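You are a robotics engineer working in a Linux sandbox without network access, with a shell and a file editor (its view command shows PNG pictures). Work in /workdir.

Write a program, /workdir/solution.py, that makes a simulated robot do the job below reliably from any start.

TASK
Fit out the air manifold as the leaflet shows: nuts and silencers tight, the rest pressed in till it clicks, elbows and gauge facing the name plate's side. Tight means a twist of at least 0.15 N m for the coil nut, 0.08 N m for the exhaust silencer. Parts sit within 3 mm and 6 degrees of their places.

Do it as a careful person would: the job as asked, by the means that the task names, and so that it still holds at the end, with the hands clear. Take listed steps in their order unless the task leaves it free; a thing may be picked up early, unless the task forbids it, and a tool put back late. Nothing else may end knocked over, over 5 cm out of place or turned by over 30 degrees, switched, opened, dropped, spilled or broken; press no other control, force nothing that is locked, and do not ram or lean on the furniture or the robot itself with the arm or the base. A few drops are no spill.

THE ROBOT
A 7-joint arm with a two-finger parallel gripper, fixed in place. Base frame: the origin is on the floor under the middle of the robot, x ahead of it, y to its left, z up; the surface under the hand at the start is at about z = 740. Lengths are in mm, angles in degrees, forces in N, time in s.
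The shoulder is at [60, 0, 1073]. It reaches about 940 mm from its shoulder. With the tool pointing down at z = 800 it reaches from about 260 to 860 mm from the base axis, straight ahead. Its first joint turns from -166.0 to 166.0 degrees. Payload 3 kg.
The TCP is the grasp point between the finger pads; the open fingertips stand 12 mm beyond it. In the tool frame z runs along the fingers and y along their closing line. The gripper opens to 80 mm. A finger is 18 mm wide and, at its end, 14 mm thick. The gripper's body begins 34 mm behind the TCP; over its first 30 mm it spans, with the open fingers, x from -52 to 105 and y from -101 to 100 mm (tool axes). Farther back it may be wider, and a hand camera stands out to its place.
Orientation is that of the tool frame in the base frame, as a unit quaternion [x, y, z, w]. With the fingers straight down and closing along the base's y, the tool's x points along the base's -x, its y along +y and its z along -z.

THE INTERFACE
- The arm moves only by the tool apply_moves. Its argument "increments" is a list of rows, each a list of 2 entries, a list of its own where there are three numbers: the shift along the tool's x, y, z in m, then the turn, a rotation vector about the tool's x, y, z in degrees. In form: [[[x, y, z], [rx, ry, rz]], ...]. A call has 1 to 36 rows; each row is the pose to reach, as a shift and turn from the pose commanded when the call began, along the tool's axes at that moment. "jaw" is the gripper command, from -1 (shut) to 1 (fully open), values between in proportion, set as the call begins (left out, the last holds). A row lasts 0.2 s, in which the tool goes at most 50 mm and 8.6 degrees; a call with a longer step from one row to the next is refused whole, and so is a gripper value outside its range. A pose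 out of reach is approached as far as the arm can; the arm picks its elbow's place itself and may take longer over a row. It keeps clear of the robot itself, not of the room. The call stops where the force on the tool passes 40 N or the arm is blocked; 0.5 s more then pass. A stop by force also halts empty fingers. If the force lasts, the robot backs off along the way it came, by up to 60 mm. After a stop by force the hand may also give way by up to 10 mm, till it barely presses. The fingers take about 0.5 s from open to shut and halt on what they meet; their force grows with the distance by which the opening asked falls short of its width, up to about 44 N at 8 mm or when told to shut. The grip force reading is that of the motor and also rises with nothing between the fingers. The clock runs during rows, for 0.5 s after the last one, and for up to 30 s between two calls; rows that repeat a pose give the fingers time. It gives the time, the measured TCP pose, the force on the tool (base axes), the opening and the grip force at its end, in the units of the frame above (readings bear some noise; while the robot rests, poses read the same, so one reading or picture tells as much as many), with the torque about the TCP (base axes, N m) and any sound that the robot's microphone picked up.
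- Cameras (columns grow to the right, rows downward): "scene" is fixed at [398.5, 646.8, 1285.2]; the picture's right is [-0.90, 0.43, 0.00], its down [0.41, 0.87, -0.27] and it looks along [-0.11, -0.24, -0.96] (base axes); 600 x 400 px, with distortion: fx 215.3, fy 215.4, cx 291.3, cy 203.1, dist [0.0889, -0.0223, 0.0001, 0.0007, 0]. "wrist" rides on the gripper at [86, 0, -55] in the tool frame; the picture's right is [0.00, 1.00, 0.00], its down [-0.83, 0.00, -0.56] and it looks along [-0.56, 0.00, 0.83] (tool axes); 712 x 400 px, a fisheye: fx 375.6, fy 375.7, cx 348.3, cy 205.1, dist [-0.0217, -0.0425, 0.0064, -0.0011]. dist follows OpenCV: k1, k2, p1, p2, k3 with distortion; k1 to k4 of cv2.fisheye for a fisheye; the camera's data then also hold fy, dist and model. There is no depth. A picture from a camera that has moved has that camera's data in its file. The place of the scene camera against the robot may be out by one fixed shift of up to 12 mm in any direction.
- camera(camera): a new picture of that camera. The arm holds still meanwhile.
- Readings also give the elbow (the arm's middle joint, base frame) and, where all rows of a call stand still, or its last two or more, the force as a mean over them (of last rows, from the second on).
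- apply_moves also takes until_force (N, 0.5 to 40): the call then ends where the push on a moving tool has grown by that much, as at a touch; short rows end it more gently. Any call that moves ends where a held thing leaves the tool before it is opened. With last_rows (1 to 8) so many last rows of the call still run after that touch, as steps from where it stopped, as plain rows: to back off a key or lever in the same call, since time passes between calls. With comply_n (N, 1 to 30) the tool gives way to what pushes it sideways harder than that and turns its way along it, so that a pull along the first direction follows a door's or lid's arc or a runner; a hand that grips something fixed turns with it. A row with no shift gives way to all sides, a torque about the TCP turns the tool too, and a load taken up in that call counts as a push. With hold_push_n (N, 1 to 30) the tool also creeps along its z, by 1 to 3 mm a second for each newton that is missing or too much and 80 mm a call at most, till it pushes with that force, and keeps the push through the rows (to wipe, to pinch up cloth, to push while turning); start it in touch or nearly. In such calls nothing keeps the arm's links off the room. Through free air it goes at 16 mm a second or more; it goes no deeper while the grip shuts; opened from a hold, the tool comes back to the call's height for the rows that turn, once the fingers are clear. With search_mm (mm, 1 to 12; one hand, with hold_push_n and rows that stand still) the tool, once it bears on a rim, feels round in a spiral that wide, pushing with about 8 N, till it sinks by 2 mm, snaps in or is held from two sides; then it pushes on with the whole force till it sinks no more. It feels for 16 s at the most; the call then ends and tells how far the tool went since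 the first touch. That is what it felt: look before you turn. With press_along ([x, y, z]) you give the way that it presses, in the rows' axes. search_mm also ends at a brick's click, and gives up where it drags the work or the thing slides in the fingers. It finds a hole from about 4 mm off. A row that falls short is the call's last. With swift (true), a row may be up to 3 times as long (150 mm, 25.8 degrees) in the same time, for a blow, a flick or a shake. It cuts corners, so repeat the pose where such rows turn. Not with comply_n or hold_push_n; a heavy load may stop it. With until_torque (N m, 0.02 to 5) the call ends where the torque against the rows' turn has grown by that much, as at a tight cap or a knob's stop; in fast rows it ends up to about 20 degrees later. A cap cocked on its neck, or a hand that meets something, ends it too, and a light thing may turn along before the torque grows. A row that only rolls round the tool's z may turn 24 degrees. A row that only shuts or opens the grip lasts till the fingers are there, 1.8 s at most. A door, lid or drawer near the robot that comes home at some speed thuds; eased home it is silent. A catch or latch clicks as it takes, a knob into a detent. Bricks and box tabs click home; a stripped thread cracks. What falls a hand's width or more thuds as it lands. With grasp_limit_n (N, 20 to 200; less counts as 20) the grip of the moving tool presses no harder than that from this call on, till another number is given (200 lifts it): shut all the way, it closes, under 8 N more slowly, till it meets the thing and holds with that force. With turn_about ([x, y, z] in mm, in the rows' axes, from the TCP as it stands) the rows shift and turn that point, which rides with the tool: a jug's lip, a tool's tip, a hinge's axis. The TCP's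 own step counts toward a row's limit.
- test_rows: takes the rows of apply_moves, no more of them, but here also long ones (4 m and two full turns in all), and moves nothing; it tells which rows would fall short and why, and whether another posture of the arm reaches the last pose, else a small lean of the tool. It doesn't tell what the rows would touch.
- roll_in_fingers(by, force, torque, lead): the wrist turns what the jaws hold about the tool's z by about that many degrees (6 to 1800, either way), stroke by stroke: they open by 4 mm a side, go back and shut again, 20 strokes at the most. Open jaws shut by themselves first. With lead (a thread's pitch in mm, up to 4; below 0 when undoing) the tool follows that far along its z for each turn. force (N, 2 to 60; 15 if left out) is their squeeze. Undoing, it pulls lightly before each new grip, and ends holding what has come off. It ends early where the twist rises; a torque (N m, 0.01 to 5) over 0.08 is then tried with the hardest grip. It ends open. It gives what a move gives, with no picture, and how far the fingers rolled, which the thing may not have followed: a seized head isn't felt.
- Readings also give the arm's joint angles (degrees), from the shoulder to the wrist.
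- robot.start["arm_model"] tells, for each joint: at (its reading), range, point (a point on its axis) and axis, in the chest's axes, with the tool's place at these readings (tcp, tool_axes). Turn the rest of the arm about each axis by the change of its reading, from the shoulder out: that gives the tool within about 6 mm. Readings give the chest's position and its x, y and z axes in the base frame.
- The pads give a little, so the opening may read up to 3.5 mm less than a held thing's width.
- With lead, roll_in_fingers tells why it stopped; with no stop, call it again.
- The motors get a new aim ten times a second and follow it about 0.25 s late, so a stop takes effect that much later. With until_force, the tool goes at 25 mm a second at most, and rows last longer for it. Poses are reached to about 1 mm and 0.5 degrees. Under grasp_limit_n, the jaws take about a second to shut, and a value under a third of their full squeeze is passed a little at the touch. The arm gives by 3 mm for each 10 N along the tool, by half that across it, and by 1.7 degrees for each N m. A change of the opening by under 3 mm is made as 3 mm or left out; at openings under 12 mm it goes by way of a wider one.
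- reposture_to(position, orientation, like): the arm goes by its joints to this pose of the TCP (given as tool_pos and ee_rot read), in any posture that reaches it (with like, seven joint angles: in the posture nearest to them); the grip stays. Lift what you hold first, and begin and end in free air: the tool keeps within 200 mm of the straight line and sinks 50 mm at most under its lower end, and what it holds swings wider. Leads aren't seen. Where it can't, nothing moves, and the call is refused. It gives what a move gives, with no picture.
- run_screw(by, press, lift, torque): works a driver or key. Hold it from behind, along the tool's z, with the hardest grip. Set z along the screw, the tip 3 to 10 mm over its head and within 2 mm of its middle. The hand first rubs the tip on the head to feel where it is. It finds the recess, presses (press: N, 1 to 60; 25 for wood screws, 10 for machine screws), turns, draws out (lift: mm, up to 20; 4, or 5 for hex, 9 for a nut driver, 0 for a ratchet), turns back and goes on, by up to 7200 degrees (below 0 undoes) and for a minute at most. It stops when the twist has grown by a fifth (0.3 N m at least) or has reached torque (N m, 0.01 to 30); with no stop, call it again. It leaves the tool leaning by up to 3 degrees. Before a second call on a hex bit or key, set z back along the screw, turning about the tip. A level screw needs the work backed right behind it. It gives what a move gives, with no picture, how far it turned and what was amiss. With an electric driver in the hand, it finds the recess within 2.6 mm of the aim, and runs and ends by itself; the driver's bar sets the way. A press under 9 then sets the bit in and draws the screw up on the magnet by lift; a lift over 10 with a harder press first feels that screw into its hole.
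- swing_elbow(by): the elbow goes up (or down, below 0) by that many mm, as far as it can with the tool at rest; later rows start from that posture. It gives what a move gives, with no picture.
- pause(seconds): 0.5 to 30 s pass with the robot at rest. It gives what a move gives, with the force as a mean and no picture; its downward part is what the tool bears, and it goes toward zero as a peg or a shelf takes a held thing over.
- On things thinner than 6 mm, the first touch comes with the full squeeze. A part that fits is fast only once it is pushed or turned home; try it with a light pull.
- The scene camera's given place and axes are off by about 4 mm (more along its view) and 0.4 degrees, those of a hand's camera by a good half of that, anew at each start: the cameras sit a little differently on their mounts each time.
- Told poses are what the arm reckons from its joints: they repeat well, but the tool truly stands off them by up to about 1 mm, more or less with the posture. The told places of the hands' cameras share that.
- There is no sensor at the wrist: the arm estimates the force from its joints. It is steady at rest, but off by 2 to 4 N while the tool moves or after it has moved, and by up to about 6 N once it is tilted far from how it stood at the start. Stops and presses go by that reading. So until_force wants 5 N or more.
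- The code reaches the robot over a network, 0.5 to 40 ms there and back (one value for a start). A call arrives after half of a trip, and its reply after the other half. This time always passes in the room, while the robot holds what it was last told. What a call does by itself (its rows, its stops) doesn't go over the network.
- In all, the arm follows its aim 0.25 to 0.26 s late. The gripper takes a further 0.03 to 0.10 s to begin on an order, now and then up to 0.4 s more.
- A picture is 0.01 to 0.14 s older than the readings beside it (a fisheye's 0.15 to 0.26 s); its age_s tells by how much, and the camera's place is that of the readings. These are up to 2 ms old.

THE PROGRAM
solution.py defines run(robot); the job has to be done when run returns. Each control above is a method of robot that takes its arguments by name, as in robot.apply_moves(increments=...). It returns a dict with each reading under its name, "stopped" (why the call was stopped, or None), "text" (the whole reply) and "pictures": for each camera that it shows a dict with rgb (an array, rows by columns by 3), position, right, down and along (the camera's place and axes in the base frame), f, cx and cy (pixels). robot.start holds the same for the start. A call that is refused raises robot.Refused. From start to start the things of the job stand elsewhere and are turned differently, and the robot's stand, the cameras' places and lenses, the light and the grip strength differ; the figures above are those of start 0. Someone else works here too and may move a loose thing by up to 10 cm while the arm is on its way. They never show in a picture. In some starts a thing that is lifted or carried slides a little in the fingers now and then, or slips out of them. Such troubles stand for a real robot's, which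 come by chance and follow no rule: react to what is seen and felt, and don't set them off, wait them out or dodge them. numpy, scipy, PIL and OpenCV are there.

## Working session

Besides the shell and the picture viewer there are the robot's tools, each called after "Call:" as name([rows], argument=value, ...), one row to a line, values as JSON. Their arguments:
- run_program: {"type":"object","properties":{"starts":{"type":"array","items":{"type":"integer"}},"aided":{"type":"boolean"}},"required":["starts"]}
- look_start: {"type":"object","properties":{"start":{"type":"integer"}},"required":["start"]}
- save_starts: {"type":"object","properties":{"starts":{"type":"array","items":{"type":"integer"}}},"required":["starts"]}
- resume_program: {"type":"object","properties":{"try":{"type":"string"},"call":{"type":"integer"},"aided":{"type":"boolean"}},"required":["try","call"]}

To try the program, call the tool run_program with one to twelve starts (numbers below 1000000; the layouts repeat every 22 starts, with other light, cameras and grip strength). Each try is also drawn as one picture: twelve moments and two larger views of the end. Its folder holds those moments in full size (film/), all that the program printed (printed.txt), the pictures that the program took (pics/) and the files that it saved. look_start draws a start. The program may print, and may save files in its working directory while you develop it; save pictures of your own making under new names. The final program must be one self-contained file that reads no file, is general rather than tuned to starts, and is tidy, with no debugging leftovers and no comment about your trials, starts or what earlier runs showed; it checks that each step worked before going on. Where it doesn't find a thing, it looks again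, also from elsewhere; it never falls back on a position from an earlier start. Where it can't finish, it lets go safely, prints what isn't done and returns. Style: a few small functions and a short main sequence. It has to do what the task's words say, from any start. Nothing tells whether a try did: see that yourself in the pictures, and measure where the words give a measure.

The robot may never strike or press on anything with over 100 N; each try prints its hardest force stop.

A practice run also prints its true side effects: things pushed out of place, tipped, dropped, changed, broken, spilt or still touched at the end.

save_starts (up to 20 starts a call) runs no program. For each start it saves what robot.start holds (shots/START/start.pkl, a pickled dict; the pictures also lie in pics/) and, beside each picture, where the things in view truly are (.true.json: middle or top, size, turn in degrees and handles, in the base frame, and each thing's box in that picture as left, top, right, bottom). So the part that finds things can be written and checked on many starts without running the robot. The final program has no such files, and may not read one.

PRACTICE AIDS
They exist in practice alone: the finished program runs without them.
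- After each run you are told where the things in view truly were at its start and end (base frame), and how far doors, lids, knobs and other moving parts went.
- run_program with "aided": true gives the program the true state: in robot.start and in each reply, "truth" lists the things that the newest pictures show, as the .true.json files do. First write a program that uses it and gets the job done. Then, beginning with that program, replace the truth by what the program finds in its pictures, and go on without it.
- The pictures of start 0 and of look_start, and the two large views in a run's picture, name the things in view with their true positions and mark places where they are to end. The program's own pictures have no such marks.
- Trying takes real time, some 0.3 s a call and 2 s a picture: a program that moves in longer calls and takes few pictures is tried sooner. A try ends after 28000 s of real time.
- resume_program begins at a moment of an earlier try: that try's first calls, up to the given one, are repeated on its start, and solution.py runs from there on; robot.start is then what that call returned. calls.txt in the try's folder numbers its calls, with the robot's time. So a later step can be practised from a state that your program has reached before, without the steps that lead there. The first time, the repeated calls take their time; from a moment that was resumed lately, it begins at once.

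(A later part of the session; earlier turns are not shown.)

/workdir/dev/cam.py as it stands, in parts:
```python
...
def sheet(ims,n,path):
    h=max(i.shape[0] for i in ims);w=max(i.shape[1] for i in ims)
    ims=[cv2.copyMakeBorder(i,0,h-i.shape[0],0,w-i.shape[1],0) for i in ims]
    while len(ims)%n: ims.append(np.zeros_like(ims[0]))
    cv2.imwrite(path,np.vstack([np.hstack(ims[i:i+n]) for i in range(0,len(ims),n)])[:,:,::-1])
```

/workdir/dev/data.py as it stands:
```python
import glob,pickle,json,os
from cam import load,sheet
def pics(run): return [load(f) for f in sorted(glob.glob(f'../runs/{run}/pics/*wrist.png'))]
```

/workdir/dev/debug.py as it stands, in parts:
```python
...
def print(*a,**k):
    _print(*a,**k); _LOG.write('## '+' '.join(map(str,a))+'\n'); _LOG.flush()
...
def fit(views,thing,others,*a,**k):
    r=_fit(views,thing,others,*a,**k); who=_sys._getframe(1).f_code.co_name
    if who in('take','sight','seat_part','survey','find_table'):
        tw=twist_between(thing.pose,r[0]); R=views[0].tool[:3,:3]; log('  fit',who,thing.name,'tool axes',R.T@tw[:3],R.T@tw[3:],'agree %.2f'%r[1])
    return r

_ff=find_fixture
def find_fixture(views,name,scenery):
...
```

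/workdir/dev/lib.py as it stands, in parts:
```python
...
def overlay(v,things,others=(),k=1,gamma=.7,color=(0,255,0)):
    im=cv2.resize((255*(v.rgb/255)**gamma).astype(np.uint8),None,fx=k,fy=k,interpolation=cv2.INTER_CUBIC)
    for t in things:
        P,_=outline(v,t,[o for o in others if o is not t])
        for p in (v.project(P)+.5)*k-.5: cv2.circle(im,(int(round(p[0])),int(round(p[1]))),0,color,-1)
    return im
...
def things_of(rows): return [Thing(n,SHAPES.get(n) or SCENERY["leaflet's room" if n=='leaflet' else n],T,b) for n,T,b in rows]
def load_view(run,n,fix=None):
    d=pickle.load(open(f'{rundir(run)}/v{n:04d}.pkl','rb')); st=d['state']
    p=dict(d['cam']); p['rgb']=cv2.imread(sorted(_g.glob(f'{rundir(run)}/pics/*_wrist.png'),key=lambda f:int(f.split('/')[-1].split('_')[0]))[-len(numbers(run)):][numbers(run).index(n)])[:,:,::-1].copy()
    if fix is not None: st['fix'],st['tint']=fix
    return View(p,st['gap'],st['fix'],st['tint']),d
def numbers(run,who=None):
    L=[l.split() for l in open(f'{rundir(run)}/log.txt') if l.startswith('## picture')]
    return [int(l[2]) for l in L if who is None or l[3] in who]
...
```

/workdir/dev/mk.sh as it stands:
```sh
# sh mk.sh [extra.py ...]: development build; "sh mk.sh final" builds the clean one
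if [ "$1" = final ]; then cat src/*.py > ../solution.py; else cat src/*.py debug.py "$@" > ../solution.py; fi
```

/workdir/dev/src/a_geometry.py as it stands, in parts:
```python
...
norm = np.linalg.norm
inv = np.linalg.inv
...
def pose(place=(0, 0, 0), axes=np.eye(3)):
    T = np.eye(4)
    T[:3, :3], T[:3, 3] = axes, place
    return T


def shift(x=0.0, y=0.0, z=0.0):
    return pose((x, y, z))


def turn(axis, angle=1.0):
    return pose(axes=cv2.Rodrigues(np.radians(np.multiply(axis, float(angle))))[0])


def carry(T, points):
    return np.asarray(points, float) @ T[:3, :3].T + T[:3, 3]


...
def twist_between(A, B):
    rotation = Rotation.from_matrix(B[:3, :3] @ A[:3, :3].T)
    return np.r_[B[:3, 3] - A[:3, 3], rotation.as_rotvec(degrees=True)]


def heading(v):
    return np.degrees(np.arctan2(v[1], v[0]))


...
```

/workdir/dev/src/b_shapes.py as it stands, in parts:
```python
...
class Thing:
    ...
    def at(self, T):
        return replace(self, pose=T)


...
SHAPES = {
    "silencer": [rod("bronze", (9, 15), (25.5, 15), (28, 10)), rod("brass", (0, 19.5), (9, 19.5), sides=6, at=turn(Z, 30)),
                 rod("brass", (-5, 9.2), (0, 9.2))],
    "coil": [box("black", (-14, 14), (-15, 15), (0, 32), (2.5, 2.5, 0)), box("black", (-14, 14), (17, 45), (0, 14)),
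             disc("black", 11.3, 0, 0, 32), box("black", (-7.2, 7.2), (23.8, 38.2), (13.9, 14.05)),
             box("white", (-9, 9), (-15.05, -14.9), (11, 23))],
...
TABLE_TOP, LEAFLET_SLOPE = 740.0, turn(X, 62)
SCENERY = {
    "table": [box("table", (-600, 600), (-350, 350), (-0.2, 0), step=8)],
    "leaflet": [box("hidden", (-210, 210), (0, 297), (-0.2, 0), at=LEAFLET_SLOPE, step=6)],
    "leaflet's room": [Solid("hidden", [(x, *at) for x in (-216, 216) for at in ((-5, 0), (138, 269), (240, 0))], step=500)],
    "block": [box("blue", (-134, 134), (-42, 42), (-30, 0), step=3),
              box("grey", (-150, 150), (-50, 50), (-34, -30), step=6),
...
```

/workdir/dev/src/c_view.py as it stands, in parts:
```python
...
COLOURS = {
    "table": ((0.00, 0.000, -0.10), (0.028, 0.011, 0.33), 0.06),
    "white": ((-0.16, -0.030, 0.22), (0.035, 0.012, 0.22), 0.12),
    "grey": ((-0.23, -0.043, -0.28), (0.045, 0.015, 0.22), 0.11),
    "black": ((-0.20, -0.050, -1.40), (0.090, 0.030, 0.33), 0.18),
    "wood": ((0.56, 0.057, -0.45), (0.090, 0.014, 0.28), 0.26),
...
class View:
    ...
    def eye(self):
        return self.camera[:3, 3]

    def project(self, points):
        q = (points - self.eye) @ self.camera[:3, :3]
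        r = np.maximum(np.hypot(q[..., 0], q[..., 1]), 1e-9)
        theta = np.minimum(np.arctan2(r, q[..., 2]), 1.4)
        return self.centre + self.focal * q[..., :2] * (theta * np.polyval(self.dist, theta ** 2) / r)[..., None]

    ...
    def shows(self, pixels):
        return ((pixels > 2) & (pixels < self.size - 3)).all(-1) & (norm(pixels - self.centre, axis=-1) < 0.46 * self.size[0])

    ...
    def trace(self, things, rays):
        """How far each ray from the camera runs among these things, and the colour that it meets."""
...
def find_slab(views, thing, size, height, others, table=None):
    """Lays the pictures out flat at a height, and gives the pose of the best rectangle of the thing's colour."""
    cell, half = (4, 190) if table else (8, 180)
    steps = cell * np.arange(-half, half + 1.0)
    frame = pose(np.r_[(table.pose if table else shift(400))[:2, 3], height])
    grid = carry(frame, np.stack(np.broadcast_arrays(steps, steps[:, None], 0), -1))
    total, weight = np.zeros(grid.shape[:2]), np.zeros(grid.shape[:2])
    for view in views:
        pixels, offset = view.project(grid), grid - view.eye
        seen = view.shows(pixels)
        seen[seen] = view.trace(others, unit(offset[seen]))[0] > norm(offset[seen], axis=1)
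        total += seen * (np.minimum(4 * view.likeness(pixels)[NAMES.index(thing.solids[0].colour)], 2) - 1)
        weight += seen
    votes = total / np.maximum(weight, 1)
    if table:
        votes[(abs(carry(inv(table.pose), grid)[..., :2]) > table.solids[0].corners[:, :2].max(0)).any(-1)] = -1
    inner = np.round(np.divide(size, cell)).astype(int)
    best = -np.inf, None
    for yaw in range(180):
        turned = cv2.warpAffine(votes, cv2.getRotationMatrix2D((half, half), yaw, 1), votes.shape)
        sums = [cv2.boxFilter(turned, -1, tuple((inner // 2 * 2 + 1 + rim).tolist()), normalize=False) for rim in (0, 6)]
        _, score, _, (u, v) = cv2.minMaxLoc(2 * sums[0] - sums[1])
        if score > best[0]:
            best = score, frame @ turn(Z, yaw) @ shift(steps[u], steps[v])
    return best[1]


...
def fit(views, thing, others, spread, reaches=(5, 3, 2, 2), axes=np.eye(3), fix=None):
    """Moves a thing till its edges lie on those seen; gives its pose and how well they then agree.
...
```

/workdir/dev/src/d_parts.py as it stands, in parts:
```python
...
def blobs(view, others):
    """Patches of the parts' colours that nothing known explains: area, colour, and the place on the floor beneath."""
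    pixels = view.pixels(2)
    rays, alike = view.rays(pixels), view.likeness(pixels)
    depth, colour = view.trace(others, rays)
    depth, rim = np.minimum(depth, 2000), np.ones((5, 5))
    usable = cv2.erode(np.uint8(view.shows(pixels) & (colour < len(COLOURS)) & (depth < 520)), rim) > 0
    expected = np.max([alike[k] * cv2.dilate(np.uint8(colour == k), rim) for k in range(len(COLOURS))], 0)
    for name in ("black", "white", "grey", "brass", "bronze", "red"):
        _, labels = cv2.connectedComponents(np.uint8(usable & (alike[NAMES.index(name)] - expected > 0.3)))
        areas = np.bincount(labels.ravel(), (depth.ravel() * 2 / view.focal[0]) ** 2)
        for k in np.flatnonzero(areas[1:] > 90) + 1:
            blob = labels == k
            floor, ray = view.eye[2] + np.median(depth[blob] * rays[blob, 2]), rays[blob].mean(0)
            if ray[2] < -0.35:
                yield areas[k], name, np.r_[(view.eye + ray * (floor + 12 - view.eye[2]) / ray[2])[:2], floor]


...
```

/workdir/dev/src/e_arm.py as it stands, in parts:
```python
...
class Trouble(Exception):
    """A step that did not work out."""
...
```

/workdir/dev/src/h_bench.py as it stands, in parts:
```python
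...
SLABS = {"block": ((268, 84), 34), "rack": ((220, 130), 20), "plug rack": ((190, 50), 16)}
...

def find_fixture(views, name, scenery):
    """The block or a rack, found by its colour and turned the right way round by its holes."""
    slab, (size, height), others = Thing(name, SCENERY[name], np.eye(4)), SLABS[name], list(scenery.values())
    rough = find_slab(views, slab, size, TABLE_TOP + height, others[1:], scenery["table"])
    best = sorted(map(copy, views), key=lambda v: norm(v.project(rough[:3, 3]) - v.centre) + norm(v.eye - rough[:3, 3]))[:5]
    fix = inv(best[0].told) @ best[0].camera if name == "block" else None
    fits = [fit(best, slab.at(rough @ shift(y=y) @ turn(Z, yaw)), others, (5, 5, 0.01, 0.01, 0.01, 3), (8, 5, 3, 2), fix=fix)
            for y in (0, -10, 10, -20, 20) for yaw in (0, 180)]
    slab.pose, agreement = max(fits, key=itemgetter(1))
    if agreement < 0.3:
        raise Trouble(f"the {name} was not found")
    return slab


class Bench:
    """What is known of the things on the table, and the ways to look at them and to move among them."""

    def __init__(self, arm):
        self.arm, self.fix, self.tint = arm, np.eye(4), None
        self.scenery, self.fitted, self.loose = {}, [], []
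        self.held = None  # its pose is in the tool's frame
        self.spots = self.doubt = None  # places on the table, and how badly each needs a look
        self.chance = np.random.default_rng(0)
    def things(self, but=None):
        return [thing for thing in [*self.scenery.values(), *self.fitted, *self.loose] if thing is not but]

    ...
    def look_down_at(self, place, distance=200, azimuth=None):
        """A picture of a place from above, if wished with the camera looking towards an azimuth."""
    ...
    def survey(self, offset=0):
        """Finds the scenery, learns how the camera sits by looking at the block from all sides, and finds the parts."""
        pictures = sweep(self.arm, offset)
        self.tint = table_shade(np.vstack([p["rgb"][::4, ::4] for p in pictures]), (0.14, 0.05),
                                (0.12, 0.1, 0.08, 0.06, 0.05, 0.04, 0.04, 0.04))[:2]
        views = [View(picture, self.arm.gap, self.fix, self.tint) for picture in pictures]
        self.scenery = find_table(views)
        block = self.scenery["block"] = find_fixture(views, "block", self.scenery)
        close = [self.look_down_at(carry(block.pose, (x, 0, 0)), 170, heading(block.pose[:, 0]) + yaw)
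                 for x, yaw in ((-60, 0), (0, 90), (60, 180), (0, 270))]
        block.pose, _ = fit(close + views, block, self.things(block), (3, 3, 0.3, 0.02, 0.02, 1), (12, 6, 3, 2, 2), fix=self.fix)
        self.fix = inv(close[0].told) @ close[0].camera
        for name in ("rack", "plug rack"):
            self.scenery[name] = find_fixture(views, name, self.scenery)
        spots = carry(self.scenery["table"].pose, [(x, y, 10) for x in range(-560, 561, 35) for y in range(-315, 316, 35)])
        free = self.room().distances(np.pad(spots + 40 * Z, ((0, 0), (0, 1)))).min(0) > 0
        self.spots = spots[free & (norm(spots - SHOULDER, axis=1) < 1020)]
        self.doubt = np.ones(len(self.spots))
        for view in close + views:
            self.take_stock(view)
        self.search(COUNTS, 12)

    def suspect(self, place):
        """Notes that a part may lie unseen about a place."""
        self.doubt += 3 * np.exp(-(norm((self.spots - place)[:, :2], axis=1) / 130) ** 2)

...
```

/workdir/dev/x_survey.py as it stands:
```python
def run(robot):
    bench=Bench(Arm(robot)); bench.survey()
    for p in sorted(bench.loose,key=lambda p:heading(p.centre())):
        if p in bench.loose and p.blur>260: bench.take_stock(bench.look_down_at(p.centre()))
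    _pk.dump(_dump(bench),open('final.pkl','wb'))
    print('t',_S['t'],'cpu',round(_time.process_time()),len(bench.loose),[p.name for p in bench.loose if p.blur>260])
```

View /workdir/start0/pics/000_scene.png

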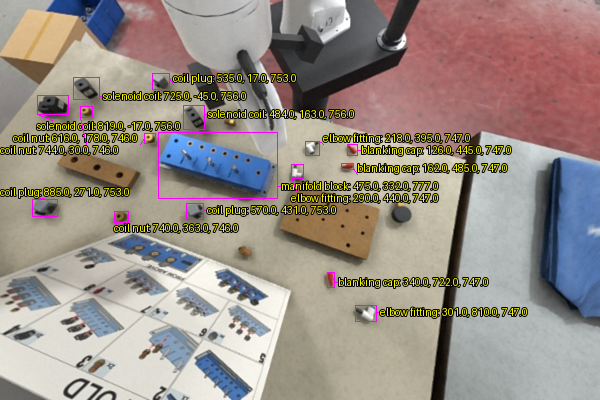

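```bash
cd /workdir/dev; cat > t1.py <<'E'
from lib import *
run='014_start34'
N=numbers(run)
_,d=load_view(run,N[-1]); st=d['state']
V=[load_view(run,n,(np.eye(4),st['tint']))[0] for n in N]
sc={t.name:t for t in things_of(st['scenery'])}
ims=[overlay(v,[sc['block']],list(sc.values())) for v in V[-4:]]
views=V[:13]
name='block'; slab, (size, height), others = Thing(name, SCENERY[name], np.eye(4)), SLABS[name], [sc['table'],sc['leaflet']]
rough = find_slab(views, slab, size, TABLE_TOP + height, others[1:], sc["table"])
print(rough[:3,3],heading(rough[:,0]), sc['block'].pose[:3,3],heading(sc['block'].pose[:,0]))
print([t for t in d['truth'] if 'block' in t['name']] if d['truth'] else None)
best = sorted(map(copy, views), key=lambda v: norm(v.project(rough[:3, 3]) - v.centre) + norm(v.eye - rough[:3, 3]))[:5]
for y in (0,-10,10,-20,20):
  for yaw in (0,180):
    T,a=fit(best, slab.at(rough @ shift(y=y) @ turn(Z, yaw)), others, (5, 5, 0.01, 0.01, 0.01, 3), (8, 5, 3, 2), fix=np.eye(4))
    print(y,yaw,T[:3,3],round(heading(T[:,0]),1),round(a,2),twist_between(np.eye(4),inv(best[0].told)@best[0].camera))
sheet(ims,2,'/tmp/a.png')
E
python t1.py
```

```text
[637.7 101.9 774. ] 98.0 [652.1  90.3 774. ] 97.61866387492262
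[{'name': 'manifold block', 'centre': [659.0, 99.0, 777.0], 'size': [300.0, 100.0, 75.0], 'yaw': 98.0, 'tilt': 0, 'foot_top_z': [740.0, 815.0]}]
0 0 [631.8  96.8 774. ] 97.8 0.09 [-1.5  1.3  2.9  1.2 -0.2  0.3]
0 180 [631.   95.6 774. ] -81.5 0.16 [-1.3 -0.8  1.   0.9 -0.3  0.4]
-10 0 [642.3 101.7 774. ] 98.2 0.11 [ 2.  -0.5  0.9  0.8 -0.   0.2]
-10 180 [645.4 100.8 774. ] -82.5 0.09 [-1.3  4.9  1.7  1.  -0.   0.4]
10 0 [622.6  98.4 774. ] 98.6 0.08 [-0.  -3.1  1.6 -0.1 -0.1 -0.1]
10 180 [629.5  91.8 774. ] -83.2 0.13 [-11.9   3.3  -1.7   0.4   0.4   0.6]
-20 0 [652.1  90.3 774. ] 97.6 0.38 [-7.2 -6.   3.3  0.5 -0.4  0.7]
-20 180 [663.5 112.7 774. ] -81.2 0.12 [ 6.8  0.3 -2.  -1.2  0.1 -0.3]
20 0 [624.7 101.3 774. ] 97.2 0.09 [-0.1  6.4 -1.3 -0.2  0.1  0.1]
20 180 [617.4  95.9 774. ] -82.2 0.1 [-4.9 -4.7 -2.1 -0.4  0.6  0.3]
```

View /tmp/a.png

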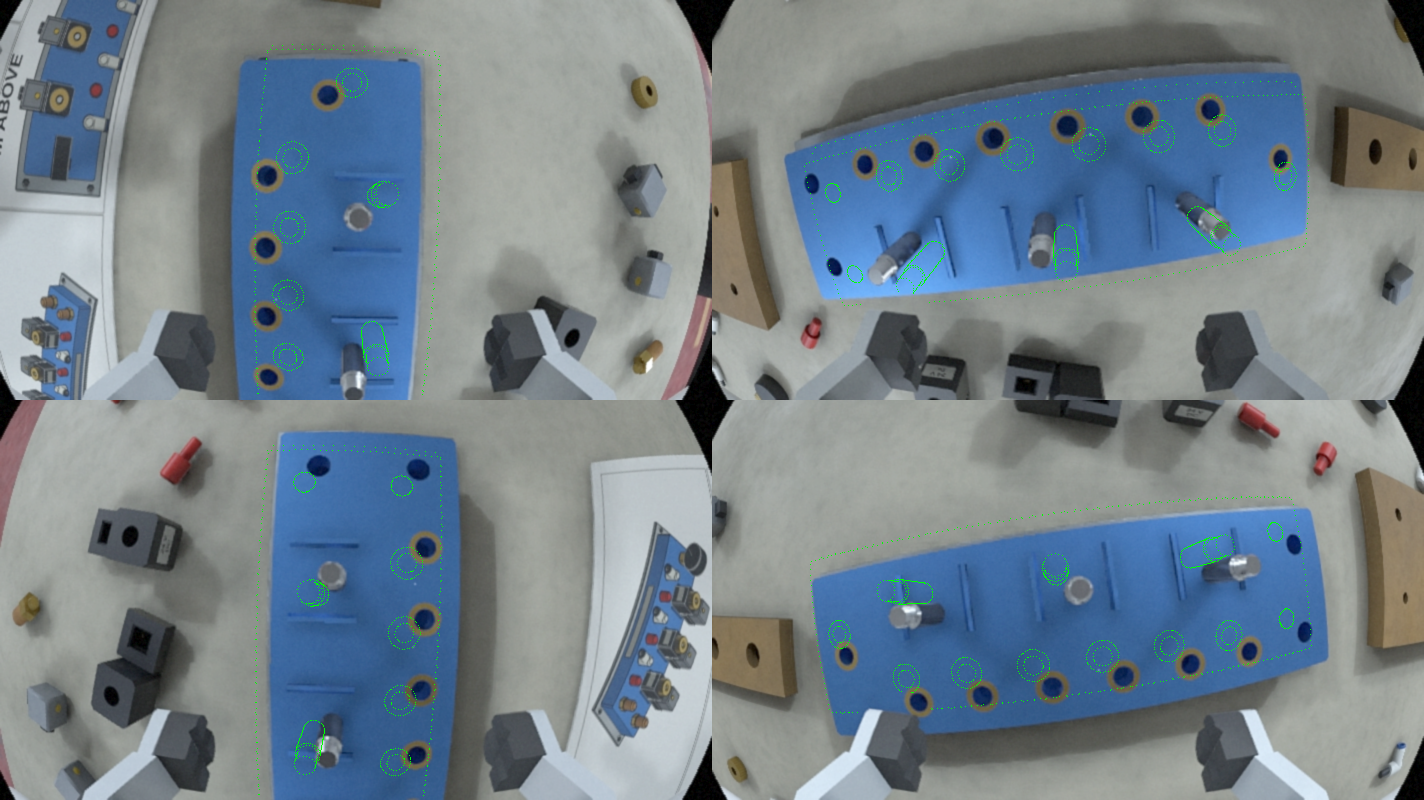

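```bash
cd /workdir/dev && python - <<'E'
import re
p='src/h_bench.py'; s=open(p).read()
a=s.index('def find_fixture'); b=s.index('class Bench')
s=s[:a]+'''def find_fixture(views, name, scenery):
    """The block or a rack, roughly, by its colour."""
    slab, (size, height) = Thing(name, SCENERY[name], np.eye(4)), SLABS[name]
    others = [thing for thing in scenery.values() if thing.name not in (name, "table")]
    return slab.at(find_slab(views, slab, size, TABLE_TOP + height, others, scenery["table"]))


def fit_fixture(views, slab, others, fix=None):
    """The exact pose of the block or a rack, turned the right way round by its holes."""
    fits = [fit(views, slab.at(slab.pose @ turn(Z, yaw)), others, (5, 5, 0.01, 0.01, 0.01, 3), (16, 10, 5, 3, 2), fix=fix)
            for yaw in (0, 180)]
    T, agreement = max(fits, key=itemgetter(1))
    if agreement < 0.3:
        raise Trouble(f"the {slab.name} was not found")
    return T


'''+s[b:]
a=s.index('        block = self.scenery["block"] = find_fixture'); b=s.index('        spots = carry(self.scenery["table"].pose')
s=s[:a]+'''        for name in SLABS:
            self.scenery[name] = find_fixture(views, name, self.scenery)
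        views = self.calibrate(views)
        views = [self.locate("rack"), self.locate("plug rack")] + views
'''+s[b:]
s=s.replace("for view in close + views:\n            self.take_stock","for view in views:\n            self.take_stock")
s=s.replace('''    def suspect(self''','''    def calibrate(self, views):
        """Looks at the block from all sides, and fits both its pose and the camera's seat; gives all views so far."""
        rough = self.scenery["block"].pose
        close = [self.look_down_at(carry(rough, (x, 0, 0)), 170, heading(rough[:, 0]) + yaw)
                 for x, yaw in ((-60, 0), (0, 90), (60, 180), (0, 270))]
        block = self.scenery["block"] = find_fixture(close, "block", self.scenery)
        block.pose = fit_fixture(close, block, self.things(block), self.fix)
        block.pose, _ = fit(close + views, block, self.things(block), (3, 3, 0.3, 0.02, 0.02, 1), (12, 6, 3, 2, 2), fix=self.fix)
        self.fix = inv(close[0].told) @ close[0].camera
        return close + views

    def locate(self, name):
        """Fits a rack's pose in a picture from above, which it gives."""
        view = self.look_down_at(self.scenery[name].pose[:3, 3], 230)
        rack = self.scenery[name] = find_fixture([view], name, self.scenery)
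        rack.pose = fit_fixture([view], rack, self.things(rack))
        return view

    def suspect(self''')
s=s.replace('"""Finds the scenery, learns how the camera sits by looking at the block from all sides, and finds the parts."""','"""Finds the scenery and the parts."""')
open(p,'w').write(s)
p='src/d_parts.py'; s=open(p).read()
s=s.replace('''    depth, colour = view.trace(others, rays)
    depth, rim = np.minimum(depth, 2000), np.ones((5, 5))
    usable = cv2.erode(np.uint8(view.shows(pixels) & (colour < len(COLOURS)) & (depth < 520)), rim) > 0
''','''    depth, colour = view.trace([thing for thing in others if thing.name in SCENERY], rays)
    bare = np.isinf(view.trace([thing for thing in others if thing.name in SHAPES], rays)[0])
    depth, rim = np.minimum(depth, 2000), np.ones((5, 5))
    usable = cv2.erode(np.uint8(view.shows(pixels) & bare & (colour < len(COLOURS)) & (depth < 520)), rim) > 0
''')
open(p,'w').write(s)
p='debug.py'; s=open(p).read()
a=s.index('_ff=find_fixture')
s=s[:a]
s=s.replace("'survey','find_table')","'calibrate','find_table','fit_fixture','<listcomp>')")
open(p,'w').write(s)
E
cat > t1.py <<'E'
from lib import *
for s in range(33,44):
    run=f'014_start{s}'
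    N=numbers(run)[:17]
    _,d=load_view(run,N[-1]); st=d['state']
    V=[load_view(run,n,(np.eye(4),st['tint']))[0] for n in N]
    sc={t.name:t for t in things_of(st['scenery'])}
    views,close=V[:13],V[13:]
    t0=time.time()
    for n in SLABS: sc[n]=find_fixture(views,n,sc)
    r0=sc['block'].pose
    block=sc['block']=find_fixture(close,'block',sc); r1=block.pose
    oth=[t for t in sc.values() if t is not block]
    block.pose=fit_fixture(close,block,oth,np.eye(4))
    block.pose,a=fit(close+views,block,oth,(3,3,.3,.02,.02,1),(12,6,3,2,2),fix=np.eye(4))
    print(s,(r0-block.pose)[:2,3],(r1-block.pose)[:2,3],block.pose[:3,3],round(heading(block.pose[:,0]),1),[(t['centre'],t['yaw']) for t in d['truth'] if 'block' in t['name']],round(a,2),twist_between(np.eye(4),inv(close[0].told)@close[0].camera),round(time.time()-t0,1))
E
python t1.py
```

```text
33 [-0.3 -1.8] [ 0.5 -1.7] [550.1 526.  774.6] -42.1 [([549.0, 526.0, 777.0], -42.0)] 0.49 [ 0.7  2.4  1.   0.1 -0.2  0.1] 3.8
34 [-22.   3.] [-1.6  1.8] [659.7  99.  773.8] 98.4 [([659.0, 99.0, 777.0], 98.0)] 0.6 [ 0.2 -1.   7.   0.   0.   0. ] 3.7
35 [1.4 0.8] [1.7 0.6] [527.3 484.2 773.7] -45.0 [([527.0, 484.0, 777.0], -45.0)] 0.54 [ 2.2 -0.1  3.5  0.1 -0.   0.3] 3.7
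36 [-1.3 -0.8] [-1.3 -0.8] [615.1 477.9 773.9] -41.9 [([615.0, 478.0, 777.0], -42.0)] 0.55 [-0.5  0.6  0.9 -0.2 -0.   0. ] 3.6
37 [-2.6 -3.4] [ 0.2 -0.5] [455.4 484.3 774.3] -44.9 [([456.0, 484.0, 777.0], -45.0)] 0.57 [-0.1  0.3 -2.6 -0.4  0.2  0. ] 3.7
38 [-4. -4.] [-0.8 -1.3] [491.6 449.4 773.9] -45.0 [([491.0, 449.0, 777.0], -45.0)] 0.57 [-0.2  2.8 -3.6 -0.2 -0.1  0.2] 3.7
39 [-0.9 -1.9] [-0.9 -1.9] [431.6 451.8 774.3] 30.6 [([431.0, 452.0, 777.0], 31.0)] 0.55 [-1.5  3.2 -1.3  0.1  0.3 -0. ] 3.7
40 [-0.3  2.8] [-0.5 -4.3] [475.  394.9 774. ] 69.6 [([475.0, 395.0, 777.0], 70.0)] 0.55 [-1.1 -0.7  7.2 -0.2 -0.   0.1] 3.6
41 [ 0.2 -4.1] [-0.3  1.6] [475.2 423.3 774.3] -39.4 [([476.0, 423.0, 777.0], -39.0)] 0.59 [ 2.7  1.8 -2.   0.  -0.   0.1] 3.6
42 [-0.4 -1.4] [2.1 0.4] [339.2 328.4 773.7] 136.3 [([340.0, 329.0, 777.0], 136.0)] 0.61 [-2.1 -2.   1.3 -0.2  0.1  0.3] 3.6
43 [ 0.2 -2.6] [-0.6 -0.6] [472.2 340.9 773.8] -42.4 [([472.0, 341.0, 777.0], -42.0)] 0.58 [ 0.8  1.  -2.8 -0.   0.2  0.1] 3.7
```

```bash
cd /workdir/dev && sh mk.sh x_survey.py && python -c "import ast;ast.parse(open('../solution.py').read())"
```

```text
(no output)
```

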